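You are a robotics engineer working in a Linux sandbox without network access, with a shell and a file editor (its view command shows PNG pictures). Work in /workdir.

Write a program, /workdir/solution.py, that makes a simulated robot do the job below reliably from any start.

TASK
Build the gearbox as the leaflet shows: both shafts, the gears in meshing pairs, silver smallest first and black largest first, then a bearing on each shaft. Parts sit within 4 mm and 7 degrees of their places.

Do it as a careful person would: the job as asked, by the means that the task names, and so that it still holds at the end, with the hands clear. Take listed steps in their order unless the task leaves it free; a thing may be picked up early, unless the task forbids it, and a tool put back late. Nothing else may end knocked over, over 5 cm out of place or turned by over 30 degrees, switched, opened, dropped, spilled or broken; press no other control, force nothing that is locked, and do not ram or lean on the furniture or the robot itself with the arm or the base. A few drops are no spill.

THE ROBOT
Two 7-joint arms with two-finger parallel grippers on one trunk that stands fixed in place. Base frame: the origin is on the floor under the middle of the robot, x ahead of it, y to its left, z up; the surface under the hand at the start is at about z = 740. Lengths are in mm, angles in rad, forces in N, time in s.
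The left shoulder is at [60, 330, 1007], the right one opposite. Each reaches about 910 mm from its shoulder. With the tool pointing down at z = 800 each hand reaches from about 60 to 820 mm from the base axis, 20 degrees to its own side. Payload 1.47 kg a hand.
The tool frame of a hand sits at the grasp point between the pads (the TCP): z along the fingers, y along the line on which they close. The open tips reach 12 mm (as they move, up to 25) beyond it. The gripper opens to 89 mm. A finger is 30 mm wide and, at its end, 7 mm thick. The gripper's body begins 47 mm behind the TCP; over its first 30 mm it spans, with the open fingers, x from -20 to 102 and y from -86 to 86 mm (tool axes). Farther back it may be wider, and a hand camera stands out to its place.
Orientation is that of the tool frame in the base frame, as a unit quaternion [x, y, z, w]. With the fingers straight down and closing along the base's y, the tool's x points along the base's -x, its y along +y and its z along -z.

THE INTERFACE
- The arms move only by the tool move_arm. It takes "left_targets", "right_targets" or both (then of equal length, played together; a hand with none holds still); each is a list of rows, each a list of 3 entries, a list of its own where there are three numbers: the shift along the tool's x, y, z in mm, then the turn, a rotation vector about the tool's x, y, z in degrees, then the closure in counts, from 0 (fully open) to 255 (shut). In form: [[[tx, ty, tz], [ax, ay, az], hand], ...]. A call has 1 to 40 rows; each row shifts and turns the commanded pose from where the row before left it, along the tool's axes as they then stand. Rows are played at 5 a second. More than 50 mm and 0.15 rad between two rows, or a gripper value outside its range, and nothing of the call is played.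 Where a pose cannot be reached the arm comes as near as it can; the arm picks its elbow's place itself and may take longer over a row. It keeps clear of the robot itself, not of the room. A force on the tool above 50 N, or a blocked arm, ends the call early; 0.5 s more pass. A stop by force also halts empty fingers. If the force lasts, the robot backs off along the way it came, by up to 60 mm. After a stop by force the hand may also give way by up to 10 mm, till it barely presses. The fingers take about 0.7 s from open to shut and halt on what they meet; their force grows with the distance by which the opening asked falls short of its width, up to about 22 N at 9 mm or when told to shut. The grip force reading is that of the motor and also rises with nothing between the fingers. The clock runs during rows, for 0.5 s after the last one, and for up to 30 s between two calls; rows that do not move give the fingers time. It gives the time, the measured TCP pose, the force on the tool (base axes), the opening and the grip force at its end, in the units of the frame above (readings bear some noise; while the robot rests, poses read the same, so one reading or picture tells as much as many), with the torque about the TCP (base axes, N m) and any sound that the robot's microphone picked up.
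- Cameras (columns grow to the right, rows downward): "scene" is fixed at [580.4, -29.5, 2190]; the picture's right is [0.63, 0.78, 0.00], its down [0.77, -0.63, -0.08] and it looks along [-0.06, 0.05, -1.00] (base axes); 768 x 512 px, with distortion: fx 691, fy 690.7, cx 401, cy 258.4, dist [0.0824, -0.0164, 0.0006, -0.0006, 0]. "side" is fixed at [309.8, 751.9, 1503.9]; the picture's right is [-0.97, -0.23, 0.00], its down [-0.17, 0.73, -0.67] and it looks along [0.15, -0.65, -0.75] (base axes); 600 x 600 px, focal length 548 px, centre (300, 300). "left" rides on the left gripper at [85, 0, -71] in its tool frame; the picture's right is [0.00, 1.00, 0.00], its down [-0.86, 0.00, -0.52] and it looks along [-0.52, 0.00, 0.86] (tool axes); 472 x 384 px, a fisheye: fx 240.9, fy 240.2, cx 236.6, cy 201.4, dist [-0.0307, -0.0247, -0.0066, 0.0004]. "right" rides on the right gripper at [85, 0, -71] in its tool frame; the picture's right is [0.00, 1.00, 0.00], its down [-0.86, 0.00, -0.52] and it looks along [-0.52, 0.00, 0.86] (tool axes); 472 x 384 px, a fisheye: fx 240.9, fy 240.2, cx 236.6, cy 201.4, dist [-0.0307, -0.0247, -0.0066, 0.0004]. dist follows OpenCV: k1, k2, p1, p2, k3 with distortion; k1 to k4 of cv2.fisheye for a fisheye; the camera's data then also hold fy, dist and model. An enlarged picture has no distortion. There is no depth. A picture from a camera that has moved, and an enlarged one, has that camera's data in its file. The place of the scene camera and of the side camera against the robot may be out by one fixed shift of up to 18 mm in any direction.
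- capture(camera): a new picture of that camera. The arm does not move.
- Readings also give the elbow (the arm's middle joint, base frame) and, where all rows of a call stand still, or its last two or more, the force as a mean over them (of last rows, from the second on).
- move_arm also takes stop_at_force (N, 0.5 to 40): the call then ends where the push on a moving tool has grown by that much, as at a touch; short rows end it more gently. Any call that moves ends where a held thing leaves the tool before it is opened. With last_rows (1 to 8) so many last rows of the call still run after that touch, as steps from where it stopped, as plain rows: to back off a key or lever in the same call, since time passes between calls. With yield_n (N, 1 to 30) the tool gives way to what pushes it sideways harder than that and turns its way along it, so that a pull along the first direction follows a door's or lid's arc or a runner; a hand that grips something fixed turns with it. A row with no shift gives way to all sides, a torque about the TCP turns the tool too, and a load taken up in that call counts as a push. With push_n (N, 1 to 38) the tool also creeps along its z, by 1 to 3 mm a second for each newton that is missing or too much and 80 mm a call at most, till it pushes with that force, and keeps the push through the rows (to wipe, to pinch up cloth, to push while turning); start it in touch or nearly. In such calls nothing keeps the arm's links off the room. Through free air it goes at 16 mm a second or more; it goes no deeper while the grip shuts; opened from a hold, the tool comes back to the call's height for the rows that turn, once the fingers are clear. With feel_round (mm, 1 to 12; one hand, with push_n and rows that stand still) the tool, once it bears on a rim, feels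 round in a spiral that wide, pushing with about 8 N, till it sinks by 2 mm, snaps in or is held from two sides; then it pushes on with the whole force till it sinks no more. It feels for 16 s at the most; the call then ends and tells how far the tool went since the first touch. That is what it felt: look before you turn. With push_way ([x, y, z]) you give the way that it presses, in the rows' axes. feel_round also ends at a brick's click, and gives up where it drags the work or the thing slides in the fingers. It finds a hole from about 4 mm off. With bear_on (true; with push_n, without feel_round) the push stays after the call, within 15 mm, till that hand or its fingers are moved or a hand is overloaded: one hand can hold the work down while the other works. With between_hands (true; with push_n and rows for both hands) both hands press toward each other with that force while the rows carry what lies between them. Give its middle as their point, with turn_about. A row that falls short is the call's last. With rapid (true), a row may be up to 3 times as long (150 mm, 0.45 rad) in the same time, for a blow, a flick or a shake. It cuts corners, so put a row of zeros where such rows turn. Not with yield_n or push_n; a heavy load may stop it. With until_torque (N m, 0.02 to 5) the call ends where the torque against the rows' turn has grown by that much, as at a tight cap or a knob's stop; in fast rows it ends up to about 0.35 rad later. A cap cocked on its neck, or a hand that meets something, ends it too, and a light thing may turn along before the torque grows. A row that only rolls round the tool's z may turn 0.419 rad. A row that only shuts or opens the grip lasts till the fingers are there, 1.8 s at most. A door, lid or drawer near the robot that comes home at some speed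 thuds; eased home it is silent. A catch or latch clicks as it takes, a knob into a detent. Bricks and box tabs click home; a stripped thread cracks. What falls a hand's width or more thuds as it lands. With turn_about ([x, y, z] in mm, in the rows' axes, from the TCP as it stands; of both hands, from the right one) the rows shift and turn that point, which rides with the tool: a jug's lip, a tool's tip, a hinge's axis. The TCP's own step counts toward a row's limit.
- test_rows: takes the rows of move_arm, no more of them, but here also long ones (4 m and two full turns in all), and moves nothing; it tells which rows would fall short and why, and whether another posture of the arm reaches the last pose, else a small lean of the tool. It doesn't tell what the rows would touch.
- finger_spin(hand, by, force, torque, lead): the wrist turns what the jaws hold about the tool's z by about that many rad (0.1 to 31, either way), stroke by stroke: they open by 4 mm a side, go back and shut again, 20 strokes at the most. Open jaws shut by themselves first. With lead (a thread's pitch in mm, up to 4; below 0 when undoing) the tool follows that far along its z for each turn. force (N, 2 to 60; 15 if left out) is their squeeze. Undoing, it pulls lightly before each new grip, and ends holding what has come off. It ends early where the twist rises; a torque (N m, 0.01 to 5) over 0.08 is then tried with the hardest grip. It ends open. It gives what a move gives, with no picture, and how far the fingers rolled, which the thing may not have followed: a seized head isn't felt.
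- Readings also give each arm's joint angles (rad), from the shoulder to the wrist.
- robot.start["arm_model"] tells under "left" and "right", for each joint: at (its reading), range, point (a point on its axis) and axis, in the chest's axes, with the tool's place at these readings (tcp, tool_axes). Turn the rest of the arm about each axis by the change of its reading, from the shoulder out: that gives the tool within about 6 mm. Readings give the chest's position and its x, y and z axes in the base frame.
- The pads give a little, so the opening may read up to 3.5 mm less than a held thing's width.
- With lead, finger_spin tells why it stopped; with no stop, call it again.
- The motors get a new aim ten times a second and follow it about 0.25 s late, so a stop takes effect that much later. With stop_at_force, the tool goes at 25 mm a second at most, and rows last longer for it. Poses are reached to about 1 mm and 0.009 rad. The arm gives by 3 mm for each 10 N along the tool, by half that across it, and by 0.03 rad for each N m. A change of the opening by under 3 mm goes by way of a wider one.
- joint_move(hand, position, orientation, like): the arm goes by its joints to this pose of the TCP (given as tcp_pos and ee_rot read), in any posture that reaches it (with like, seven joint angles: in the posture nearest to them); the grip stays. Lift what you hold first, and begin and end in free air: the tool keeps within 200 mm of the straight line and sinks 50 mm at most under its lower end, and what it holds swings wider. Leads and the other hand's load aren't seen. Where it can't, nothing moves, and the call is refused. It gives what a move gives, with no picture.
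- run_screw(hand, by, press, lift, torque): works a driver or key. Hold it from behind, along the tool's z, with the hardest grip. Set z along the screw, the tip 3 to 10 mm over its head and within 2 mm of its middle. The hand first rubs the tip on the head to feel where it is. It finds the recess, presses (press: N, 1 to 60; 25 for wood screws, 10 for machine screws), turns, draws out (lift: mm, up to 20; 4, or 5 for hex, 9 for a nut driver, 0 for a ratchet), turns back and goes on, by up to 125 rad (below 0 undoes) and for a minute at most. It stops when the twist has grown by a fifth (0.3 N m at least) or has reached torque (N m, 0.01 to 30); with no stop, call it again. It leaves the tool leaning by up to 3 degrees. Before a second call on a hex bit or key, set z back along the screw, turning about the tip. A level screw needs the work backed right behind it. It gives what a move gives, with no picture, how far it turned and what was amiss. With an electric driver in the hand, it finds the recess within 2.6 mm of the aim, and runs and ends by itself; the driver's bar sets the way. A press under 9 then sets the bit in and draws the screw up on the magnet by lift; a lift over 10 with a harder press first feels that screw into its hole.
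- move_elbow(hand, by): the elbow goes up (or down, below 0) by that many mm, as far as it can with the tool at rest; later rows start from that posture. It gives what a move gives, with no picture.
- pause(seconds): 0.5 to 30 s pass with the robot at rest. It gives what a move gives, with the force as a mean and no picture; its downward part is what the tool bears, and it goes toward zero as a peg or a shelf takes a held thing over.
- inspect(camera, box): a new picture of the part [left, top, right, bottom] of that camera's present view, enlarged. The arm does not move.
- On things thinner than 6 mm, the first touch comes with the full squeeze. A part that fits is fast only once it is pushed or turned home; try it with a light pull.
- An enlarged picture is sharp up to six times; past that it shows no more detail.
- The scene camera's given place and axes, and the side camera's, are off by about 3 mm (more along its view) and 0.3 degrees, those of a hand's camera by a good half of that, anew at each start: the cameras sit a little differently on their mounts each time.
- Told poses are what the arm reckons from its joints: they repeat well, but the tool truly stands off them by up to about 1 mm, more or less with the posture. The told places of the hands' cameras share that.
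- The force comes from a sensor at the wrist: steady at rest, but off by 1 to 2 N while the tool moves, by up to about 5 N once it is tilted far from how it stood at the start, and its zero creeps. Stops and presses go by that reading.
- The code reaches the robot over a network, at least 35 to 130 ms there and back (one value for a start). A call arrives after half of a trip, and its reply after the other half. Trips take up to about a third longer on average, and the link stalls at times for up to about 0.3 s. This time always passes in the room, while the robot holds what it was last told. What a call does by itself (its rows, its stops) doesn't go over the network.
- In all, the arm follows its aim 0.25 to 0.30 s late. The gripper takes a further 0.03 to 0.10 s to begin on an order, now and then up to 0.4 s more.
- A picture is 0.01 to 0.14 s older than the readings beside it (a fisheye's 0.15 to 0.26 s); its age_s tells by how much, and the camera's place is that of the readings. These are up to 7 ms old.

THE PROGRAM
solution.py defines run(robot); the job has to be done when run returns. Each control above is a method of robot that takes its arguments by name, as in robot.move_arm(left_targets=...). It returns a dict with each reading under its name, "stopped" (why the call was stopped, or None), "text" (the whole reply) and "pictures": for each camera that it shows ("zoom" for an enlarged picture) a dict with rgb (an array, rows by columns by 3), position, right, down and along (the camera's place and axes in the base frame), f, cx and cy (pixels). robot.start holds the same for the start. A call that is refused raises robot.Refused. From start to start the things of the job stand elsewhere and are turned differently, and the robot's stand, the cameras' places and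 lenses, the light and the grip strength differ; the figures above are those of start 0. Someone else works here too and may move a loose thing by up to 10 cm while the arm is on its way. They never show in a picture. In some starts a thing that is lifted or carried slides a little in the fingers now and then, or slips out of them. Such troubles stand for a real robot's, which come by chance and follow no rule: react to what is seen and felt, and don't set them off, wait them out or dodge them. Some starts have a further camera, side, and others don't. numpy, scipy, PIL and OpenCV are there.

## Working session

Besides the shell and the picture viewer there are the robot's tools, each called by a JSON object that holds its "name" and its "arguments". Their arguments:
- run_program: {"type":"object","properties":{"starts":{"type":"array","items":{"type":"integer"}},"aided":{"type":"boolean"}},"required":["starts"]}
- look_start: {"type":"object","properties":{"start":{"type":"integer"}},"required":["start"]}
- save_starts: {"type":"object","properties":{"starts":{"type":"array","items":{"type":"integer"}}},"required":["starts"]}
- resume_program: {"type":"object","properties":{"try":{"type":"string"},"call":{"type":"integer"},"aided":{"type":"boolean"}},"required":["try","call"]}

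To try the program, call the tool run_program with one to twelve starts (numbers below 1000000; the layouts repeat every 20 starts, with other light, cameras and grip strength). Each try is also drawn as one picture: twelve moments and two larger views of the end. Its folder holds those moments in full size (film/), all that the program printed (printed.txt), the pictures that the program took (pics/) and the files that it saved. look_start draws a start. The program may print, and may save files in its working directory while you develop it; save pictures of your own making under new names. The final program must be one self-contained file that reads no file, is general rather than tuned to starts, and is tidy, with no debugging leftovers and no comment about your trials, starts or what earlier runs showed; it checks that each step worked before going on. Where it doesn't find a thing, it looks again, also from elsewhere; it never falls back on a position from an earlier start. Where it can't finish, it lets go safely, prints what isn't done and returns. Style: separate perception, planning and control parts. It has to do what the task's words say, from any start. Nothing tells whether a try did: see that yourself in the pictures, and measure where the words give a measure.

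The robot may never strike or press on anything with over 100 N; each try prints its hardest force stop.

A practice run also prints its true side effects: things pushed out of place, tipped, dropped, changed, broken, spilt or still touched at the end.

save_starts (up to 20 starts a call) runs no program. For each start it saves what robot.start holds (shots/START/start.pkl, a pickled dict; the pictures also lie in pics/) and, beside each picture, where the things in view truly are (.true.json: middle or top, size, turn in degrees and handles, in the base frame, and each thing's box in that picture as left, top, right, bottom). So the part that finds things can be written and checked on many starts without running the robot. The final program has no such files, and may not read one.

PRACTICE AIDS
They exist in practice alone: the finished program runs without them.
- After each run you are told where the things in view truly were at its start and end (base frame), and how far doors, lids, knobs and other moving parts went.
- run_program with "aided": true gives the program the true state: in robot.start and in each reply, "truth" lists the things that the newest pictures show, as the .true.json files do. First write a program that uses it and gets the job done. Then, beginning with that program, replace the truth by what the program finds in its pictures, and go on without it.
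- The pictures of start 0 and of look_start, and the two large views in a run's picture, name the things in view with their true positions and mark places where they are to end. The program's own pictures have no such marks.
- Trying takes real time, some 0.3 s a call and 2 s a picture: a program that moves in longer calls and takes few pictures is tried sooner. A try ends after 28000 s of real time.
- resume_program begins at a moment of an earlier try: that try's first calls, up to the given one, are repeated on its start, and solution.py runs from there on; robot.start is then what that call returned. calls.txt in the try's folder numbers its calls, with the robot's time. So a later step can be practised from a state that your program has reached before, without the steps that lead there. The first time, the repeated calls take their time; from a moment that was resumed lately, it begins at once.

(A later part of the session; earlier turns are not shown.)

```bash
cd /workdir; cat src/d_parts.py; sed -n 280,296p src/e_plan.py
```

```text
@dataclass(eq=False)
class Sighting:
    """A part where it was seen. Its kind is None if that isn't known; a fallen part may lie in any attitude."""
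    kind: object
    pose: Pose
    score: float
    close_up: bool = False
    fallen: bool = False

    @property
    def middle(self):
        return self.pose.apply(self.kind.middle) if self.kind else self.pose.place

    def coincides(self, other):
        return flat_distance(self.middle, other.middle) < 16.0


def sights_of(view, kind, pose):
    return [(view, kind.edges(pose, view.camera.place))]


def facing(view, pose):
    """The pose of a round part, rolled so that its x is on the camera's side."""
    return Pose(pose.place, pose.axes @ yawed(bearing_of(pose.local(view.camera.place))))


def tooth_pattern(view, wheel, pose):
    """How clearly the gear's number of teeth shows (0 to 1), and the pose turned so that x meets a tooth.

    The flat crest of each tooth has the colour of the gear's face, whatever lies behind it.
    """
    angles = np.linspace(0.0, 2 * np.pi, 16 * wheel.teeth, endpoint=False)

    def ring(radius, z):
        return sample(view.tones, view.project(pose.apply(radius * heading(angles) + z * UP)))

    root, hub = wheel.teeth - 2.5, wheel.outline[0][0]
    face = ring(root - 1.2, 5.0) if root > hub + 3.0 else ring(hub - 1.5, 7.0)
    unlike = np.mean([np.abs(ring(root + out, 5.0) - face).mean(-1) for out in (0.8, 1.4, 2.0)], axis=0)
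    likeness = np.exp(-unlike / (np.median(unlike) + 0.02))
    wave = np.mean((likeness - likeness.mean()) * np.exp(1j * wheel.teeth * angles)) / (likeness.std() + 0.02)
    return min(1.0, 1.6 * abs(wave)), Pose(pose.place, pose.axes @ yawed(np.angle(wave) / wheel.teeth))


def seal_redness(view, pose):
    """How clearly a bearing's red seal shows against its steel races, from 0 to 1."""
    def redness(radius):
        tones = sample(view.tones, view.project(pose.apply(circle(radius, 5.0)[:, :3])))
        return tones[:, 0] - tones[:, 1:].mean(-1)

    return float(np.clip(np.percentile(redness(11.0), 25) - np.median(redness(14.6)), 0.0, 0.25) / 0.25)


def shade_match(view, kind, points, divide):
    """1 if the grey level at the points is on the part's side of the divide between black and silver, else less."""
    excess = np.median(sample(view.rgb, view.project(points)).mean(-1)) - divide
    return 1.0 - 0.45 * np.clip((excess if kind.black else -excess) / 30.0, 0.0, 1.0)


def edge_score(view, kind, pose, span=0.0):
    return max(0.0, match_edges(*sights_of(view, kind, pose)[0], [pose], 0.2, span)[0][0])


def judge(view, kind, pose):
    score = edge_score(view, kind, pose)
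    if isinstance(kind, Shaft):
        score *= score * shade_match(view, kind, pose.apply(np.outer(np.arange(10.0, 70.0, 3.0), UP)), 90.0)
    elif kind is BEARING:
        score *= seal_redness(view, pose)
    else:
        clarity, pose = tooth_pattern(view, kind, pose)
        hub_face = pose.apply(circle(kind.outline[0][0] - 1.5, kind.top)[:, :3])
        score = np.sqrt(score * clarity) * shade_match(view, kind, hub_face, 110.0)
    return Sighting(kind, pose, float(score))


def match_part(view, kind, poses, blur, span):
    """Scores and shifted poses, the best first."""
    poses = [facing(view, pose) for pose in poses]
    edges = kind.edges(poses[0], view.camera.place, max(2.0, 2.5 * blur))
    return sorted(match_edges(view, edges, poses, blur, span), key=lambda match: -match[0])


def polish(view, kind, pose, freedom, frame):
    reaches = np.linspace(max(1.5, view.scale_at(pose.place)), 1.5, 5)
    return refine(sights_of(view, kind, pose), pose, freedom, reaches, frame)[0]


def recognise(view, guesses, span, freedom=(3.0, 3.0, 4.0, 0.15, 0.15, 0.15), frame=np.eye(3), tries=6):
    """The best fitting one of the guesses, which map kinds to poses that may be span mm off."""
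    rough = [(score * 0.85 ** rank, kind, pose) for kind, poses in guesses.items()
             for rank, (score, pose) in enumerate(match_part(view, kind, poses, 0.45, span)[:tries])]
    return surest([judge(view, kind, polish(view, kind, pose, freedom, frame))
                   for _, kind, pose in sorted(rough, key=lambda match: -match[0])[:tries]])


def surest(sightings):
    """The best sighting. A face looks much the same leaning either way from the camera, so the flatter wins a tie."""
    return max(sightings, key=lambda sighting: sighting.score * (1.0 - 0.12 * sighting.pose.tilt))


def distinct(sightings):
    """The sightings without those that a surer one at the same place rules out."""
    ranked = sorted(sightings, key=lambda sighting: (sighting.kind is None, -sighting.score))
    return [sighting for index, sighting in enumerate(ranked) if not any(map(sighting.coincides, ranked[:index]))]


def leans(tilt, count):
    return [tilt * heading(way) for way in np.linspace(0.0, 2 * np.pi, count, endpoint=False)]


def see_again(view, sighting, span):
    """A closer fit of a part that is thought to lie within span mm of where it was seen."""
    kind, pose = sighting.kind, sighting.pose
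    swings = [pose.swung(sighting.middle, pose.axes @ lean) for lean in leans(min(0.18, 3.0 / kind.extent), 6)]
    return recognise(view, {kind: [pose] + swings}, span, tries=4)


def resting_poses(view, point, kind, floors):
    """The ways in which a part may rest on one of the floors, if its bore or collar is seen at point."""
    if isinstance(kind, Shaft):
        return [Pose(view.slide(point, HOLDER_Z + COLLAR_THICKNESS) - COLLAR_THICKNESS * UP)]
    rests = [(floor + kind.top, np.eye(3)) for floor in floors]
    rests += [(floors[0] + kind.top + 5.0, turn(lean)) for lean in leans(0.3, 8) + leans(0.55, 12)]
    return [Pose(view.slide(point, z + kind.top * axes[2, 2]) - kind.top * axes[:, 2], axes) for z, axes in rests]


def identify(view, point, kinds, floors, span):
    """Which of the kinds lies within span mm of the line of sight through point, and how."""
    first = recognise(view, {kind: resting_poses(view, point, kind, floors) for kind in kinds}, span)
    return surest([first, see_again(view, first, 1.5)])


class Scanner:
    """Matches edge samples at every spot of a picture at once.

    The picture about a point is redrawn as by a stereographic lens, in which a thing looks alike everywhere.
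    """
    SCALE = 1.7

    def __init__(self, view, point, radius, margin):
        eye = view.camera.place
        self.camera = Pose(eye, turn(rotation_between(UP, unit(point - eye))))
        self.distance, self.size = np.linalg.norm(point - eye), cv2.getOptimalDFTSize(int(2 * (radius + margin) * self.SCALE))
        x, y = np.meshgrid(*[(np.arange(self.size) - self.size // 2) / (2 * self.SCALE * self.distance)] * 2)
        self.rays = unit(np.stack([2 * x, 2 * y, 1.0 - x * x - y * y], -1))
        self.near_middle = 2 * self.distance * np.hypot(x, y) < radius
        pixels = view.project(self.camera.apply(self.rays))
        tones = sample(cv2.GaussianBlur(view.tones, (0, 0), 0.3 * view.scale_at(point) / self.SCALE), pixels)
        field = edge_field(tones, 0.9) * view.inside(pixels)
        self.spectrum = cv2.dft(np.dstack([field.real, field.imag]))

    def correlate(self, places, directions):
        """The match at every spot, for edge samples given as complex numbers."""
        kernel = np.zeros((self.size, self.size), np.complex64)
        np.add.at(kernel, (np.rint(places.imag).astype(int), np.rint(places.real).astype(int)), -directions ** 2 / len(places))
        product = cv2.mulSpectrums(self.spectrum, cv2.dft(np.dstack([kernel.real, kernel.imag])), 0, conjB=True)
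        return cv2.idft(product, flags=cv2.DFT_SCALE)[..., 0]

    def best_poses(self, kind, slant, rolls, distances):
        """The three best spots for a part seen at this slant, each with its best roll and distance."""
        axes = turn([0.0, np.pi - slant, 0.0])
        pose = Pose(self.distance * UP - axes @ kind.middle, axes)
        edges = kind.edges(self.camera * pose, self.camera.place, 1.5)
        ends = [pose.apply(edges[:, :3] + step * edges[:, 3:]) for step in (0.0, 0.05)]
        start, end = (points[:, :2] @ [1.0, 1.0j] / points[:, 2] * self.SCALE * self.distance for points in ends)
        trials = [(roll, distance) for roll in rolls for distance in distances]
        best, which = np.zeros(self.near_middle.shape, np.float32), np.zeros(self.near_middle.shape, int)
        for index, (roll, distance) in enumerate(trials):
            score = self.correlate(start * np.exp(1j * roll) * self.distance / distance, np.exp(1j * (roll + np.angle(end - start))))
            which[score > best] = index
            np.maximum(best, score, out=best)
        peaks = zip(*np.nonzero((best == maximum_filter(best, 15)) & (best > 0.0) & self.near_middle))
        for cell in sorted(peaks, key=lambda cell: -best[cell])[:3]:
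            roll, distance = trials[which[cell]]
            attitude = turn(rotation_between(UP, self.rays[cell])) @ yawed(roll) @ axes
            yield self.camera * Pose(distance * self.rays[cell] - attitude @ kind.middle, attitude)


def hunt(view, kind, point, radius, heights):
    """Guesses for a part in any attitude, its middle about a point and between two heights; the best come first."""
    scanner, guesses = Scanner(view, point, radius, kind.extent), []
    far, near = (np.linalg.norm(view.slide(point, z) - view.camera.place) for z in heights)
    distances = np.geomspace(near, far, 1 + int(17.0 * np.log(far / near)))
    for slant, sweep_width in kind.slants():
        rolls = np.linspace(0.0, 2 * np.pi, 1 + int(4.0 * sweep_width), endpoint=False)
        for pose in scanner.best_poses(kind, slant, rolls, distances):
            pose = polish(view, kind, pose, [2.0, 2.0, 8.0, 0.1, 0.1, 0.1], scanner.camera.axes)
            guesses.append(Sighting(kind, pose, edge_score(view, kind, pose), close_up=True, fallen=True))
    return sorted(guesses, key=lambda guess: -guess.score)


def triangulate(views, source, guess):
    """A guess from the source view, fitted to all views. Its score is the least that enough of them give it."""
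    kind, pose = guess.kind, guess.pose
    views = [view for view in views if view.inside(view.project(guess.middle)) and kind.shows_to(pose, view.camera.place)]
    if len(views) < kind.witnesses:
        return replace(guess, score=0.0)
    poses = [pose.moved(way * unit(guess.middle - source.camera.place)) for way in np.arange(-24.0, 24.1, 2.0)]
    matches = [match_edges(view, kind.edges(pose, view.camera.place, 2.5), poses, 0.6, 1.0) for view in views]
    pose = poses[np.sum([[score for score, _ in match] for match in matches], axis=0).argmax()]
    for reaches in ((5, 4, 3), (3, 2, 1.5, 1.5)):
        sights = [(view, kind.edges(pose, view.camera.place)) for view in views]
        pose = refine(sights, pose, [2.0, 2.0, 2.0, 0.08, 0.08, 0.08], reaches)[0]
    scores = sorted(edge_score(view, kind, pose, 0.4) for view in views)
    return replace(guess, pose=kind.face_up(pose), score=scores[-kind.witnesses])


def settled(view, sighting, floors):
    """The sighting made exact by what holds for a thing at rest: it lies flat or it leans, on a floor."""
    kind, pose = sighting.kind, sighting.pose
    sights, turning, rest = sights_of(view, kind, pose), [0.05, 0.05, 0.05], kind.resting_axis(pose.axis)
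    if np.linalg.norm(rest - pose.axis) < (min(0.2, 3.0 / kind.radius) if rest is UP else 0.07):
        pose, turning = pose.swung(sighting.middle, rotation_between(pose.axis, rest)), [0.0, 0.0, 0.05]
        pose = refine(sights, pose, [2.0, 2.0, 4.0] + turning, (2, 1.5, 1.5))[0]
    heights = np.array(floors) + kind.depth(pose.axis)
    if isinstance(kind, Shaft) and rest is UP:
        heights = np.array([HOLDER_Z, SEAT_Z])
    z = heights[np.argmin(np.abs(heights - pose.place[2]))]
    if abs(z - pose.place[2]) < 3.5:
        pose = refine(sights, Pose(view.slide(pose.place, z), pose.axes), [2.0, 2.0, 0.0] + turning, (2, 1.5))[0]
    return replace(sighting, pose=pose)


def tooth_phase(view, sighting):
    """A gear's pose with x exactly on a tooth, from the outlines of the teeth's crests in a close-up."""
    teeth, crests = sighting.kind.teeth, []
    for tooth in np.linspace(0.0, 2 * np.pi, teeth, endpoint=False):
        for side in (-1, 1):
            ends = np.array([[teeth - 2.1, 0.58 * side, 5.0], [teeth + 0.1, 0.38 * side, 5.0]]) @ yawed(tooth).T
            crests.append(line(*ends, 0.5))
    poses = [sighting.pose * Pose(np.zeros(3), yawed(phase / teeth)) for phase in np.radians(np.arange(0, 360, 10))]
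    return best_of(match_edges(view, np.vstack(crests), poses, 0.15))[1]


def see_held(view, tool, kind, held):
    """The part between the fingers, which may have slid down or swung from the pose held in the tool."""
    expected, pads = tool * held, tool.apply([0.0, 0.0, 14.0])

    def search(swings, freedom):
        poses = [expected.moved(-slide * UP).swung(pads, swing * tool.axes[:, 1])
                 for swing in swings for slide in np.arange(-3.0, kind.most_slide, 3.0)]
        return recognise(view, {kind: poses}, 3.0, [2.0, 1.5, 3.0, 0.005, freedom, 0.0], tool.axes)

    straight = search([0.0, -0.02, 0.02], 0.01) if isinstance(kind, Shaft) else search([0.0], 0.0)
    swung = search(np.outer([0.05, 0.09, 0.14, 0.22, 0.32, 0.45], [-1.0, 1.0]).ravel(), 0.05)
    if swung.score > 1.25 * straight.score + 0.05:
        return swung
    ray, offset = unit(straight.pose.place - view.camera.place), straight.pose.place - expected.place
    trust = ray / np.array([0.5, 0.5, kind.most_slide / 3.0]) ** 2
    along = -(trust @ offset) / (trust @ ray + (1.0 if isinstance(kind, Shaft) else 0.16))
    return replace(straight, pose=straight.pose.moved(along * ray))


def see_fitted(view, step, case):
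    """The step's part on its seat's axis, at whatever height it has stopped."""
    rises = np.arange(0.0, 22.0 if isinstance(step.kind, Shaft) else STACK_TOP + 10.0 - step.z, 2.5)
    poses = [Pose(step.place_in(case) + rise * UP) for rise in rises]
    return recognise(view, {step.kind: poses}, 1.0, [0.5, 0.5, 3.0, 0.02, 0.02, 0.0])


def clutter(chart):
    """How densely edges of several directions lie about each cell of a map."""
    field = edge_field(chart.tones, 0.7 / chart.step)
    clear = field / (np.abs(field) + 1e-6) * chart.rough()
    straight = np.hypot(chart.ring_mean(clear.real.copy(), 0, 13), chart.ring_mean(clear.imag.copy(), 0, 13))
    return chart.ring_mean(np.abs(clear), 0, 13) - straight


def find_spots(chart, count):
    """Small lone things on a map: for each its point, its view, how well it is ringed as a bore is, and its score."""
    field, offsets = edge_field(chart.tones, 0.7 / chart.step), chart.offsets(15.0)
    radii = np.abs(offsets) + 1e-6
    kernel = (offsets / radii) ** 2 / radii * ((radii > 4.5) & (radii < 14.5))
    kernel /= np.abs(kernel).sum()
    ringed = chart.filtered(field.real.copy(), kernel.real) + chart.filtered(field.imag.copy(), kernel.imag)
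    busy = clutter(chart)
    score = np.maximum(ringed, 0.0) + busy - 1.5 * chart.ring_mean(busy, 40, 50)
    return [(chart.points[cell].astype(float), chart.view_at(cell), float(ringed[cell]), float(score[cell]))
            for cell in chart.peaks(score, 14.0, count, 0.3)]


def find_changes(before, now, count):
    """Where something has turned up on a map since it had the tones before: the points and their scores."""
    change = cv2.GaussianBlur(now.tones - before, (0, 0), 1.5 / now.step)
    for source in np.unique(now.source):
        change[now.source == source] -= np.median(change[now.source == source], axis=0)
    changed = np.clip(np.linalg.norm(change, axis=-1) / 0.2 - 0.5, 0.0, 1.0)
    score = now.ring_mean(changed * now.ring_mean(now.rough(), 0, 3), 0, 14)
    return [(now.points[cell].astype(float), float(score[cell])) for cell in now.peaks(score, 35.0, count, 0.08)]


def find_leaflet(view, low, high):
    """The middle of the standing leaflet's foot, with x the way that it leans; None if it isn't seen."""
    chart = Map([view], low, high, TABLE_Z, 3.0)
    field, offsets, feet = edge_field(chart.tones, 1.0), chart.offsets(LEAFLET_HALF_WIDTH + 60.0), []
    for yaw in np.radians(np.arange(-80, 81, 1.5)):
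        turned = offsets * np.exp(1j * yaw)
        foot = (np.abs(turned.imag) < 3.0) * np.sign(LEAFLET_HALF_WIDTH - np.abs(turned.real))
        score = chart.filtered(-(field * np.exp(2j * yaw)).real.astype(np.float32), foot / np.abs(foot).sum())
        feet += [(score[cell], Pose(chart.points[cell].astype(float), yawed(yaw))) for cell in chart.peaks(score, 30, 2, 0.15)]
    corners = [(x, side * LEAFLET_HALF_WIDTH, z) for x, z, side in
               ((0.0, 0.0, -1), (0.0, 0.0, 1), (*LEAFLET_TOP, 1), (*LEAFLET_TOP, -1))]
    outline = np.vstack([line(corners[index - 1], corners[index], 8.0) for index in range(4)])
    sheet = np.linspace(*np.reshape(corners, (2, 2, 3)).mean(1), 12)[1:-1, None] + np.outer(np.linspace(-195, 195, 20), [0, 1, 0])
    grey, matches = view.tones.mean(-1), []
    for _, foot in sorted(feet, key=lambda found: -found[0])[:30]:
        for score, pose in match_edges(view, outline, [foot.moved(y * foot.axes[:, 1]) for y in (0, -50, 50)], 2.5, 25.0):
            pixels = view.project(pose.apply(sheet))
            seen = view.inside(pixels)
            paper = np.mean(sample(grey, pixels)[seen] > np.median(grey[::8, ::8]) + 0.2) if seen.any() else 0.0
            matches.append((score * min(paper, 0.5) / (0.3 + 0.2 * seen.mean()), pose))
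    if not matches or best_of(matches)[0] < 0.4:
        return None
    pose = best_of(matches)[1]
    return Pose(view.slide(pose.place, TABLE_Z), pose.axes)


def open_ground(view, centre, radius, floor, part=None):
    """A function that tells how much of the ground under some points shows edges other than the part's.

    What lies beyond a long straight edge, as seen from the part, may be a ledge and counts as well.
    """
    chart = Map([view], centre - radius, centre + radius, floor, 0.7)
    rough = np.where(chart.source >= 0, chart.rough(), 0.3).astype(np.float32)

    def cells(points):
        return ((points[..., :2] - chart.points[0, 0, :2]) / chart.step)[..., ::-1]

    if part:
        rims = np.vstack([circle(radius + 2.5, z)[:, :3] for radius, z in part.kind.outline])
        outline = np.array([view.slide(point, floor) for point in part.pose.apply(rims)])
        cv2.fillConvexPoly(rough, cv2.convexHull(np.rint(cells(outline)).astype(np.int32)), 0.0)
        edges = (rough > 0.6).astype(np.uint8)
        for _ in range(5):
            lines = cv2.HoughLines(edges, 1.0, np.pi / 180, int(55.0 / chart.step))
            if lines is None:
                break
            distance, normal = lines[0, 0, 0], heading(lines[0, 0, 1])[:2]
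            beyond = (cells(chart.points) @ normal - distance) * np.sign(distance - cells(part.middle) @ normal)
            rough[beyond > 0.0] = np.maximum(rough[beyond > 0.0], 0.6)
            edges[np.abs(beyond) < 5.0] = 0
    rough = cv2.GaussianBlur(rough, (0, 0), 2.0)
    return lambda points: float(sample(rough, cells(points)).mean())
                if options:
                    if doubt:
                        options = [(total + doubt * roughness(place + pads @ axes.T), place) for total, place in options]
                    total, place = min(options, key=lambda option: option[0])
                    if relief.room(hand[::3] + place - APPROACH * axes[:, 2]) > 4.0:
                        grasps.append((total, Grasp(place, axes, width, room)))
                if free.max(1).min() > 4.0:
                    break
    return grasps


def way_out(part, bench):
    """The direction in which to lift a part: a wheel that leans away from the gears may reach under them."""
    uphill, outward = -part.pose.axis * [1.0, 1.0, 0.0], part.middle - bench.hollows()[0]
    if isinstance(part.kind, Shaft) or not bench.in_case(part.middle) or part.pose.tilt < 0.3 or uphill @ outward < 0.0:
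        return UP
    slope = min(part.pose.tilt + 0.26, np.pi / 2)
```

```bash
cd /workdir; cat src/c_case.py; cat dev/shim.py dev/hook.py dev/build.sh dev/rec.sh; ls; ls runs 2>/dev/null | tail -20
```

```text
class Map:
    """Pictures laid flat on the plane at height z; where they overlap, the later one counts."""

    def __init__(self, views, low, high, z, step=1.0):
        self.views, self.step = views, step
        xs, ys = np.arange(low[0], high[0], step), np.arange(low[1], high[1], step)
        self.points = np.stack(np.broadcast_arrays(xs[:, None], ys[None, :], z), -1).astype(np.float32)
        self.source = np.full(self.points.shape[:2], -1)
        self.tones = np.zeros(self.points.shape, np.float32)
        depth = np.full(self.source.shape, -np.inf)
        for index, view in enumerate(views):
            pixels = view.project(self.points).astype(np.float32)
            room = np.minimum(pixels, view.size - 1 - pixels).min(-1)
            room = np.where(room > 1, np.minimum(room, 60) + view.focal[0] / 30, -np.inf)
            mask = room > depth
            self.tones[mask] = sample(view.tones, pixels[mask])
            self.source[mask], depth[mask] = index, room[mask]
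        seen = self.source >= 0
        if seen.any():
            self.tones[~seen] = np.median(self.tones[seen], axis=0)

    def filtered(self, image, kernel):
        return cv2.filter2D(image, -1, kernel.astype(np.float32), borderType=cv2.BORDER_REPLICATE)

    def offsets(self, radius):
        steps = np.arange(-round(radius / self.step), round(radius / self.step) + 1) * self.step
        return steps[None, :] + 1j * steps[:, None]

    def ring_mean(self, image, inner, outer):
        distance = np.abs(self.offsets(outer))
        kernel = (distance >= inner) & (distance <= outer)
        return self.filtered(image, kernel / kernel.sum())

    def rough(self):
        """1 where a sharp edge runs, 0 on plain wood or on the table."""
        blur = max(0.7, 0.7 / self.step)
        slope = np.sqrt(sum((part ** 2).sum(-1) for part in gradients(self.tones, blur)))
        return np.clip(slope / 0.05 - 1.0, 0.0, 1.0)

    def peaks(self, score, spacing, count, floor):
        """The cells of the best local maxima."""
        top = (score == maximum_filter(score, int(2 * spacing / self.step) + 1)) & (score > floor) & (self.source >= 0)
        return sorted(zip(*np.nonzero(top)), key=lambda cell: -score[cell])[:count]

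    def view_at(self, cell):
        return self.views[self.source[cell]]


CRANK_CENTRE = (-87.6, 0.0)
BOLT_HOLES = [(85.6, 0.0)] + [(x, side * y) for side in (-1, 1)
                              for x, y in ((-131.5, 27.95), (-83.65, 52.85), (-11.95, 54.8), (53.75, 54.8))]


def case_edges(seats):
    """The case's edges about the main seat, x toward the lay seat; seats: those that are still bare."""
    rim = RIM_Z - SEAT_Z
    edges = [circle(radius, 0.0, CRANK_CENTRE, spacing=2.5) for radius in (14.2, 21.45)]
    edges += [circle(radius, 0.0, (seat * SEAT_SPACING, 0.0), spacing=2.0) for seat in seats for radius in (8.8, 13.15)]
    for hole in BOLT_HOLES:
        outward = bearing_of(np.subtract(hole, CRANK_CENTRE if hole[0] < -50 else (np.clip(hole[0], -5, 47), 0.0)))
        edges += [circle(2.8, rim, hole, spacing=1.6), circle(7.0, rim, hole, outward - 1.3, outward + 1.3, 2.0)]
    edges += [line((-2.0, y, rim), (43.0, y, rim), 3.0) for y in (-54.8, -48.8, 48.8, 54.8)]
    return np.vstack(edges)


def find_case(views, low, high, seats):
    """Finds the case by the dark ring of its crank bearing. Returns its pose, or None."""
    chart = Map(views, low, high, SEAT_Z, 1.5)
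    grey = chart.tones.mean(-1)
    rings = np.minimum(chart.ring_mean(grey, 10.5, 13.5), chart.ring_mean(grey, 22.5, 26.0))
    edges, best, best_share = case_edges(seats), None, 0.3
    for cell in chart.peaks(rings - chart.ring_mean(grey, 15.5, 20.0), 15, 5, 0.1):
        point, view = chart.points[cell].astype(float), chart.view_at(cell)
        poses = [Pose(point - CRANK_CENTRE[0] * heading(yaw), yawed(yaw)) for yaw in np.radians(np.arange(0, 360, 1.5))]
        pose = best_of(match_edges(view, edges, poses, 1.2))[1]
        pose, share = refine([(view, edges)], pose, [3.0, 3.0, 5.0, 0.0, 0.0, 0.05])
        if share > best_share:
            best, best_share = pose, share
    return best


def calibrate(views, near, seats):
    """The error of a hand camera's mount, from views of the case with the wrist at several turns.

    Returns the mount's correction and the case's pose, or None if the views do not agree.
    """
    found = [(view, find_case([view], near - 150, near + 150, seats)) for view in views]
    found = [(view, pose) for view, pose in found if pose]
    if len(found) < 2:
        return None
    rows = np.vstack([np.hstack([view.camera.axes, -np.eye(3)[:, :2]]) for view, _ in found])
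    rough = np.linalg.lstsq(rows, np.hstack([SEAT_Z * UP - pose.place for _, pose in found]), rcond=None)[0]
    case = Pose(at_height(rough[3:], SEAT_Z), found[0][1].axes)

    def state(values, view):
        mount = Pose(rough[:3] + values[:3], turn(values[3:6]))
        return case.moved([values[6], values[7], 0.0], [0.0, 0.0, values[8]]), view.camera * mount

    sights = [(view, case_edges(seats)) for view, _ in found]
    values, share = fit_edges(sights, state, [2, 2, 2, 0.005, 0.005, 0.005, 2, 2, 0.02], (3, 2, 1.5, 1.5))
    mount = Pose(rough[:3] + values[:3], turn(values[3:6]))
    if share < 0.4 or np.linalg.norm(mount.place) > 10.0:
        return None
    return mount, state(values, found[0][0])[0]


# ---- development log ----
import pickle as _pk, time as _tm
np.set_printoptions(precision=2, suppress=True, linewidth=200)
_log = open('log.txt', 'w')
_state = {'n': 0}
def _say(*a): print(*a, file=_log, flush=True)
def _fmt(x):
    if isinstance(x, Sighting): return '<%s %s tilt %.1f yaw %.1f sc %.2f>' % (x.kind.name if x.kind else None, x.pose.place, np.degrees(x.pose.tilt), np.degrees(x.pose.yaw), x.score)
    if isinstance(x, Pose): return '<%s tilt %.1f yaw %.1f>' % (x.place, np.degrees(x.tilt), np.degrees(x.yaw))
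    if isinstance(x, (list, tuple)): return '[' + ', '.join(_fmt(y) for y in x) + ']'
    if isinstance(x, View): return 'view'
    return str(x)
def _wrap(owner, name, show):
    f = owner[name] if isinstance(owner, dict) else getattr(owner, name)
    def g(*a, **k):
        try: r = f(*a, **k)
        except Exception as e:
            _say('  !!', name, repr(e)); raise
        try:
            t = show(r, *a, **k)
            if t: _say(' ', name, t)
        except Exception as e: _say('log error', name, repr(e))
        return r
    if isinstance(owner, dict): owner[name] = g
    else: setattr(owner, name, g)
def _armlog(r, a, poses, **k):
    d = a.reading; s = a.side; _state['n'] += 1
    return '%s t%.0f n%d %s err %s/%.1f j7 %.2f el %d F %s op %.1f %s' % (s[0], d['time'], len(poses), _fmt(poses[-1]), a.pose.place - poses[-1].place, np.degrees(np.linalg.norm(rotation_vector(a.pose.axes.T @ poses[-1].axes))), d[s + '_joint angles'][6], d[s + '_elbow'][2], np.round(d[s + '_ft_force']), a.opening, (d['stopped'] or '')[:130].replace('the force on the tool ', ''))
_wrap(Arm, 'play', _armlog)
_wrap(Arm, 'can_follow', lambda r, a, p: None if r else 'NO ' + _fmt(p[-1]))
_wrap(Arm, 'choose', lambda r, a, o, *x, **k: ('%d options, best %.1f, took %.1f' % (len(o), min(c for c, _ in o), [c for c, p in o if p is r][0])) if len(x) > 1 else None)
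def _keep(r, a, *rest):
    _state['p'] = _state.get('p', 0) + 1
    pic = {k: v for k, v in r.picture.items()}
    _pk.dump((pic, a.mount and (a.mount.place, a.mount.axes), (a.pose.place, a.pose.axes), a.held and (a.held.place, a.held.axes)), open('v%03d.pkl' % _state['p'], 'wb'))
    return 'v%03d' % _state['p']
_wrap(Arm, 'look_at', _keep); _wrap(Arm, 'look_wide', _keep)
_wrap(Job, 'parts_on', lambda r, *a: _fmt(r))
_tri = []
_wrap(globals(), 'triangulate', lambda r, *a: _tri.append(r))
def _closely(r, j, k, p):
    top = distinct(_tri)[:3]; del _tri[:]
    return '%s at %s -> %s  of %s' % (k.name, p, _fmt(r and r[0]), _fmt(top))
_wrap(Job, 'search_closely', _closely)
_wrap(globals(), 'find_changes', lambda r, *a: str([(np.round(p[:2]).tolist(), round(s, 2)) for p, s in r]))
_wrap(Job, 'survey', lambda r, j: 'case %s leaflet %s shift %s' % (_fmt(j.bench.case), _fmt(j.bench.leaflet), j.scene_shift))
_wrap(Job, 'calibrate_camera', lambda r, j: _fmt(j.arm.mount) + _fmt(j.bench.case))
_wrap(Job, 'examine', lambda r, j, l, k: None if r else 'nothing at ' + _fmt(l))
_wrap(Job, 'find', lambda r, *a: _fmt(r[0]))
_wrap(Job, 'approach', lambda r, *a: _fmt(r) + ' w %.0f+%.0f' % (r[0].width, r[0].room))
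_wrap(Job, 'find_case_again', lambda r, j: _fmt(j.bench.case))
_wrap(Job, 'measure_held', lambda r, j: _fmt(j.arm.held))
_wrap(Job, 'pick', lambda r, j, *a: _fmt(j.arm.held))
_wrap(Job, 'push_home', lambda r, *a: None if r else 'MISS')
_wrap(Job, 'set_down', lambda r, *a: 'done')
_wrap(Job, 'check', lambda r, j, s: 'FAILED' if s not in j.bench.built else 'OK %s %s off %s cpu %.0f' % (s, _fmt(j.bench.built[s]), j.bench.built[s].place - s.place_in(j.bench.case), _tm.process_time()) + ' mem %d' % (__import__('resource').getrusage(0).ru_maxrss // 1024))
for _n in ('see_held', 'see_fitted'): _wrap(globals(), _n, lambda r, *a: _fmt(r))


# ---- practice drops ----
import random as _rnd
_play = Arm.play
_plan = {'at': None}
DROP = dict(shaft=0.6, wheel=0.3, most=4, ways=['lift'] + ['travel'] * 3 + ['aside'] * 5)
def _truth(r, a, *x):
    return None
_pick = Job.pick
def _pick2(j, part, view):
    p = DROP['shaft' if isinstance(part.kind, Shaft) else 'wheel']
    again = _plan.get('last') is part.kind
    _plan['at'] = _rnd.choice(DROP['ways']) if _rnd.random() < p and DROP['most'] > 0 and not again else None
    if _plan['at'] == 'aside' and part.kind is BEARING: _plan['at'] = 'travel'
    if _plan['at']: DROP['most'] -= 1; _plan['last'] = part.kind
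    return _pick(j, part, view)
Job.pick = _pick2
def _play2(a, poses, **k):
    if a.load and _plan['at']:
        phase = 'descent' if k else 'lift' if len(poses) <= 1 + REST_ROWS and poses[-1].place[2] < 900 else 'travel'
        if phase == 'descent' and _plan['at'] == 'aside' and a.aim.place[2] > 880:
            poses = sweep(a.aim, a.aim.moved(_rnd.uniform(6, 28) * heading(_rnd.uniform(0, 6.28))))
            _play(a, poses + poses[-1:]); poses = poses[-1:]; phase = 'aside'
        if phase == _plan['at']:
            _plan['at'] = None
            n = min(_rnd.randrange(max(1, len(poses) - (0 if k else REST_ROWS))), 36)
            part = (poses + [poses[-1]] * 3)[:n + 3]
            rows = a.rows_through(part)
            for row in rows[a.side + '_targets'][n:]: row[2] = int((89.6 - a.opening - 14) / 0.353)
            name = a.load.name
            a.reading = a.robot.move_arm(**rows); a.aim = part[-1]
            if a.reading['stopped']: a.anchor()
            _say('  DROP', name, phase, 'row', n, 'of', len(poses), _fmt(part[n + 1]))
            return _play(a, [a.aim])
    return _play(a, poses, **k)
Arm.play = _play2
_init = Job.__init__
def _init2(j, robot):
    _init(j, robot)
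    for name in ('inspect',):
        f = getattr(robot, name)
        def g(f=f, **k):
            r = f(**k); _state['truth'] = r.get('truth'); return r
        setattr(robot, name, g)
Job.__init__ = _init2
def _show(kind):
    return [(t['centre'], t.get('tilt'), t.get('yaw')) for t in _state.get('truth') or [] if t['name'] == kind.name]
_wrap(Job, 'examine', lambda r, j, l, k: 'TRUTH %s' % _show(k))
_wrap(Job, 'search_closely', lambda r, j, k, p: 'TRUTH %s' % _show(k))
#!/bin/bash
cd /workdir
cat src/[a-z]_*.py > /tmp/clean.py
if [ "$1" = clean ]; then cp /tmp/clean.py solution.py; elif [ "$1" = drop ]; then cat /tmp/clean.py dev/shim.py dev/hook.py > solution.py; else cat /tmp/clean.py dev/shim.py > solution.py; fi
python3 -c "import ast;ast.parse(open('/workdir/solution.py').read())" && wc -l solution.py
#!/bin/bash
# rec.sh run: the recoveries in short
awk '/DROP|!! /{on=1} on&&/DROP|!! (pick|fit|find|fetch|choose|approach|play|check)|search_closely|approach|set_down|MISS|FAILED|survey|check OK|stopped/{print NR": "$0} /check OK/{on=0}' /workdir/runs/$1/log.txt | sed -e 's/  */ /g' -e 's/stopped in row \([0-9]*\).*/STOP/' -e 's/ of \[<[a-z ]*[^>]*>, <[a-z ]*\([^>]*\)>.*/ 2nd \1/' | cut -c1-${W:-230}
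dev
pics
runs
shots
solution.py
src
start0
014_start35
014_start36
014_start37
014_start38
015_start40
015_start41
015_start42
015_start43
015_start44
015_start45
015_start46
015_start47
015_start48
015_start49
016_start10
016_start11
016_start12
016_start13
016_start14
016_start15
```

```bash
cd /workdir; for s in 11 13 15; do echo "=== $s"; W=200 dev/rec.sh 016_start$s | head -70; done
```

```text
=== 11
39: !! choose OutOfReach("no fitting pose is in the left arm's reach")
43: play l t74 n24 <[485.85 54.15 793.34] tilt 45.8 yaw 20.0> err [ 1.55 -0.05 10.56]/0.1 j7 2.35 el 1266 F [-0. 1. 0.] op 11.6 STOP
45: set_down done
66: search_closely main shaft at [501.32 59.78 785. ] -> <main shaft [525.32 69.16 759.89] tilt 87.9 yaw 160.8 sc 0.53> 2nd [444.38 39.69 747.45] tilt 65.5 yaw -154.6 sc 0.23
67: search_closely TRUTH [([494.0, 57.0, 758.0], 93, -70.0)]
71: approach [<[470.8 49.44 779.82] tilt 45.7 yaw 19.9>, <main shaft [525.32 69.16 759.89] tilt 87.9 yaw 160.8 sc 0.53>] w 12+16
83: DROP main shaft aside row 0 of 1 <[ 528.46 -158.39 906.3 ] tilt 45.4 yaw 159.6>
84: !! play Lost('the main shaft slipped out of the fingers')
92: check FAILED
121: search_closely main shaft at [ 575.31 -189.52 791. ] -> <main shaft [ 549.67 -165.81 795.7 ] tilt 0.2 yaw 17.0 sc 0.53> 2nd [ 574.48 -207.8 771.85] tilt 14.5 yaw -86.4 sc 0.32
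122: search_closely TRUTH [([549.0, -166.0, 830.0], 0, 58.0)]
126: approach [<[ 549.46 -165.88 852.98] tilt 0.2 yaw 17.0>, <main shaft [ 549.67 -165.81 795.7 ] tilt 0.2 yaw 17.0 sc 0.53>] w 12+16
148: check OK main shaft on the main seat <[ 572.29 -169.63 776.77] tilt 0.3 yaw 74.3> off [0.06 0.06 0.77] cpu 176 mem 322
202: !! choose OutOfReach("no fitting pose is in the left arm's reach")
203: DROP smallest silver gear travel row 2 of 12 <[529.67 238.36 924. ] tilt 0.0 yaw -70.1>
204: !! play Lost('the smallest silver gear slipped out of the fingers')
205: !! set_down Lost('the smallest silver gear slipped out of the fingers')
234: approach [<[541.66 278.79 767.03] tilt 0.0 yaw 27.2>, <smallest silver gear [541.66 278.79 747. ] tilt 0.0 yaw 20.3 sc 0.80>] w 30+16
244: !! choose OutOfReach("no fitting pose is in the left arm's reach")
245: !! play Lost('the smallest silver gear slipped out of the fingers')
246: !! set_down Lost('the smallest silver gear slipped out of the fingers')
269: approach [<[393.85 174.9 776.03] tilt 0.0 yaw 54.2>, <smallest silver gear [393.85 174.9 756. ] tilt 0.0 yaw 61.1 sc 0.83>] w 30+16
280: !! choose OutOfReach("no fitting pose is in the left arm's reach")
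284: play l t437 n11 <[482.11 70.31 763.53] tilt 0.0 yaw 60.0> err [ 0.39 -0.01 10.37]/0.3 j7 2.03 el 1236 F [ 0. -0. 1.] op 29.2 STOP
286: set_down done
297: approach [<[482.19 71.37 776.03] tilt 0.0 yaw -65.2>, <smallest silver gear [482.19 71.37 756. ] tilt 0.0 yaw -72.1 sc 0.75>] w 30+16
308: !! choose OutOfReach("no fitting pose is in the left arm's reach")
312: play l t466 n11 <[482.1 69.96 763.53] tilt 0.0 yaw -60.0> err [ 0.3 0.04 11.97]/0.3 j7 0.12 el 1201 F [ 0. -0. -0.] op 29.2 STOP
314: set_down done
325: approach [<[482.07 69.95 776.03] tilt 0.0 yaw -59.9>, <smallest silver gear [482.07 69.95 756. ] tilt 0.0 yaw -39.1 sc 0.73>] w 30+16
336: !! choose OutOfReach("no fitting pose is in the left arm's reach")
340: play l t494 n11 <[482.19 69.81 763.53] tilt 0.0 yaw -60.0> err [ 0.51 0.69 11.47]/0.3 j7 0.11 el 1205 F [ 0. -0. 1.] op 29.2 STOP
342: set_down done
353: approach [<[482.3 70.3 776.03] tilt 0.0 yaw -60.2>, <smallest silver gear [482.3 70.3 756. ] tilt 0.0 yaw -39.5 sc 0.73>] w 30+16
365: !! choose OutOfReach("no fitting pose is in the left arm's reach")
369: play l t522 n11 <[481.96 70.21 763.53] tilt 0.0 yaw -60.0> err [ 1.04 0.49 11.87]/0.4 j7 0.10 el 1206 F [1. 0. 1.] op 29.2 STOP
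371: set_down done
382: approach [<[482.82 70.88 776.03] tilt 0.0 yaw -59.9>, <smallest silver gear [482.82 70.88 756. ] tilt 0.0 yaw -66.8 sc 0.75>] w 30+16
385: !! play Lost('the smallest silver gear slipped out of the fingers')
386: !! pick Lost('the smallest silver gear slipped out of the fingers')
398: approach [<[482.64 71.93 776.03] tilt 0.0 yaw -59.5>, <smallest silver gear [482.64 71.93 756. ] tilt 0.0 yaw -38.8 sc 0.75>] w 30+16
410: !! choose OutOfReach("no fitting pose is in the left arm's reach")
414: play l t569 n11 <[481.84 70.42 763.53] tilt 0.0 yaw -60.0> err [-0.04 -0.72 11.87]/0.4 j7 0.09 el 1210 F [ 0. -0. 0.] op 29.2 STOP
416: set_down done
427: approach [<[481.74 69.29 776.03] tilt 0.0 yaw -60.1>, <smallest silver gear [481.74 69.29 756. ] tilt 0.0 yaw -39.3 sc 0.74>] w 30+16
439: !! choose OutOfReach("no fitting pose is in the left arm's reach")
443: play l t596 n11 <[481.71 70.65 763.54] tilt 0.0 yaw -60.0> err [ 0.99 0.55 12.26]/0.3 j7 0.07 el 1212 F [ 0. -0. 0.] op 29.2 STOP
445: set_down done
456: approach [<[482.67 70.51 776.03] tilt 0.0 yaw -60.3>, <smallest silver gear [482.67 70.51 756. ] tilt 0.0 yaw -39.6 sc 0.76>] w 30+16
468: !! choose OutOfReach("no fitting pose is in the left arm's reach")
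472: play l t624 n11 <[482.16 69.87 763.6 ] tilt 0.0 yaw -60.0> err [ 0.34 -1.17 12.3 ]/0.3 j7 0.07 el 1215 F [ 0. -0. 1.] op 29.2 STOP
474: set_down done
=== 13
74: DROP lay shaft aside row 0 of 1 <[563.02 44.59 905.3 ] tilt 0.7 yaw 84.5>
75: !! play Lost('the lay shaft slipped out of the fingers')
83: check FAILED
95: search_closely lay shaft at [558.76 44.81 816.66] -> <lay shaft [563.6 44.81 796.35] tilt 0.3 yaw -45.1 sc 0.58> 2nd [559.32 1.69 771.81] tilt 12.1 yaw -128.7 sc 0.34
96: search_closely TRUTH [([563.0, 45.0, 825.0], 0, 91.0)]
101: approach [<[563.38 44.75 843.63] tilt 0.3 yaw -85.1>, <lay shaft [563.6 44.81 796.35] tilt 0.3 yaw -45.1 sc 0.58>] w 12+16
123: check OK lay shaft on the lay seat <[555.55 44.02 775.61] tilt 0.2 yaw -1.5> off [-0.5 0.21 -0.39] cpu 88 mem 321
211: DROP small silver gear aside row 0 of 1 <[570.94 14.11 905.8 ] tilt 0.1 yaw -78.9>
212: !! play Lost('the small silver gear slipped out of the fingers')
220: check FAILED
232: search_closely small silver gear at [588.65 9.48 783. ] -> <small silver gear [588.74 9.35 782.97] tilt 1.1 yaw 40.8 sc 0.65> 2nd [562.87 37.29 796.55] tilt 45.0 yaw 169.1 sc 0.28
233: search_closely TRUTH [([588.0, 9.0, 783.0], 0, -120.0)]
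236: !! approach Setback('the fingers have no room at the small silver gear')
237: !! pick Setback('the fingers have no room at the small silver gear')
249: search_closely small silver gear at [588.51 9.24 783. ] -> <small silver gear [588.71 9.27 783.09] tilt 0.3 yaw -31.2 sc 0.65> 2nd [555.64 41.96 737.02] tilt 70.5 yaw 6.4 sc 0.30
250: search_closely TRUTH [([588.0, 9.0, 783.0], 0, -120.0)]
253: !! approach Setback('the fingers have no room at the small silver gear')
254: !! pick Setback('the fingers have no room at the small silver gear')
266: search_closely small silver gear at [588.65 9.28 783. ] -> <small silver gear [588.72 9.38 783.03] tilt 0.5 yaw 37.7 sc 0.66> 2nd [562.82 37.54 796.77] tilt 43.8 yaw 171.9 sc 0.32
267: search_closely TRUTH [([588.0, 9.0, 783.0], 0, -120.0)]
270: !! approach Setback('the fingers have no room at the small silver gear')
271: !! pick Setback('the fingers have no room at the small silver gear')
283: search_closely small silver gear at [588.67 9.4 783. ] -> <small silver gear [588.62 9.15 782.95] tilt 0.5 yaw -114.8 sc 0.67> 2nd [561.75 36.18 793.5 ] tilt 41.0 yaw 165.2 sc 0.31
284: search_closely TRUTH [([588.0, 9.0, 783.0], 0, -120.0)]
287: !! approach Setback('the fingers have no room at the small silver gear')
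288: !! pick Setback('the fingers have no room at the small silver gear')
300: search_closely small silver gear at [588.84 9.21 783. ] -> <small silver gear [588.6 9.33 783.01] tilt 0.5 yaw -115.4 sc 0.68> 2nd [557.58 44.04 794.23] tilt 51.4 yaw 39.1 sc 0.30
301: search_closely TRUTH [([588.0, 9.0, 783.0], 0, -120.0)]
304: !! approach Setback('the fingers have no room at the small silver gear')
305: !! pick Setback('the fingers have no room at the small silver gear')
317: search_closely small silver gear at [588.44 9.34 783. ] -> <small silver gear [588.65 9.4 783.02] tilt 0.4 yaw 40.3 sc 0.65> 2nd [561.26 36.46 796.14] tilt 44.1 yaw 169.0 sc 0.30
318: search_closely TRUTH [([588.0, 9.0, 783.0], 0, -120.0)]
321: !! approach Setback('the fingers have no room at the small silver gear')
322: !! pick Setback('the fingers have no room at the small silver gear')
334: search_closely small silver gear at [588.6 9.44 783. ] -> <small silver gear [588.5 9.35 782.99] tilt 0.6 yaw -120.2 sc 0.67> 2nd [554.92 -1.36 783.42] tilt 76.7 yaw 5.3 sc 0.31
335: search_closely TRUTH [([588.0, 9.0, 783.0], 0, -120.0)]
338: !! approach Setback('the fingers have no room at the small silver gear')
339: !! pick Setback('the fingers have no room at the small silver gear')
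351: search_closely small silver gear at [588.73 9.33 783. ] -> <small silver gear [588.76 9.34 783.16] tilt 0.5 yaw 40.3 sc 0.65> 2nd [548.08 30.37 805.51] tilt 68.6 yaw 117.3 sc 0.29
352: search_closely TRUTH [([588.0, 9.0, 783.0], 0, -120.0)]
355: !! approach Setback('the fingers have no room at the small silver gear')
356: !! pick Setback('the fingers have no room at the small silver gear')
368: search_closely small silver gear at [588.69 9.48 783. ] -> <small silver gear [588.73 9.29 783. ] tilt 0.5 yaw 39.3 sc 0.66> 2nd [578.64 21.93 773.91] tilt 87.5 yaw 55.8 sc 0.35
369: search_closely TRUTH [([588.0, 9.0, 783.0], 0, -120.0)]
372: !! approach Setback('the fingers have no room at the small silver gear')
373: !! pick Setback('the fingers have no room at the small silver gear')
385: search_closely small silver gear at [588.84 9.15 783. ] -> <small silver gear [588.6 9.12 782.95] tilt 0.3 yaw 37.3 sc 0.66> 2nd [561.92 36.08 793.63] tilt 43.9 yaw 166.8 sc 0.29
386: search_closely TRUTH [([588.0, 9.0, 783.0], 0, -120.0)]
389: !! approach Setback('the fingers have no room at the small silver gear')
390: !! pick Setback('the fingers have no room at the small silver gear')
402: search_closely small silver gear at [588.72 9.35 783. ] -> <small silver gear [588.4 8.89 782.97] tilt 1.6 yaw -126.1 sc 0.66> 2nd [555.48 42.54 737.59] tilt 73.0 yaw 25.3 sc 0.31
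403: search_closely TRUTH [([588.0, 9.0, 783.0], 0, -120.0)]
406: !! approach Setback('the fingers have no room at the small silver gear')
407: !! pick Setback('the fingers have no room at the small silver gear')
=== 15
27: DROP main shaft travel row 4 of 16 <[452.18 132.68 956.1 ] tilt 0.1 yaw -8.0>
28: !! play Lost('the main shaft slipped out of the fingers')
44: approach [<[465.76 181.83 828.28] tilt 0.0 yaw 75.9>, <main shaft [465.76 181.83 771. ] tilt 0.0 yaw 75.9 sc 0.74>] w 12+16
65: check OK main shaft on the main seat <[409.84 -39.49 775.42] tilt 0.1 yaw -44.9> off [-0.36 0.28 -0.58] cpu 29 mem 310
152: DROP largest black gear travel row 13 of 19 <[382.51 -42.86 905. ] tilt 0.1 yaw 115.7>
153: !! play Lost('the largest black gear slipped out of the fingers')
160: check FAILED
181: approach [<[276.97 -83.86 771.51] tilt 22.8 yaw -175.1>, <largest black gear [272.38 -84.03 755.46] tilt 22.8 yaw -171.5 sc 0.67>] w 58+16
202: check OK largest black gear on the lay seat <[387.93 -4.9 786.15] tilt 0.1 yaw -66.0> off [-0.19 0.28 0.15] cpu 65 mem 310
339: DROP small black gear lift row 0 of 4 <[ 323.04 -248.88 804.53] tilt 0.0 yaw 86.0>
340: !! play Lost('the small black gear slipped out of the fingers')
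341: !! pick Lost('the small black gear slipped out of the fingers')
353: approach [<[ 322.85 -248.96 774.53] tilt 0.0 yaw 86.0>, <small black gear [ 323.27 -242.97 756. ] tilt 0.0 yaw 90.2 sc 0.76>] w 46+16
374: check OK small black gear on the lay seat <[387.93 -4.87 814.34] tilt 0.1 yaw 111.5> off [-0.03 0.5 0.34] cpu 134 mem 343
```

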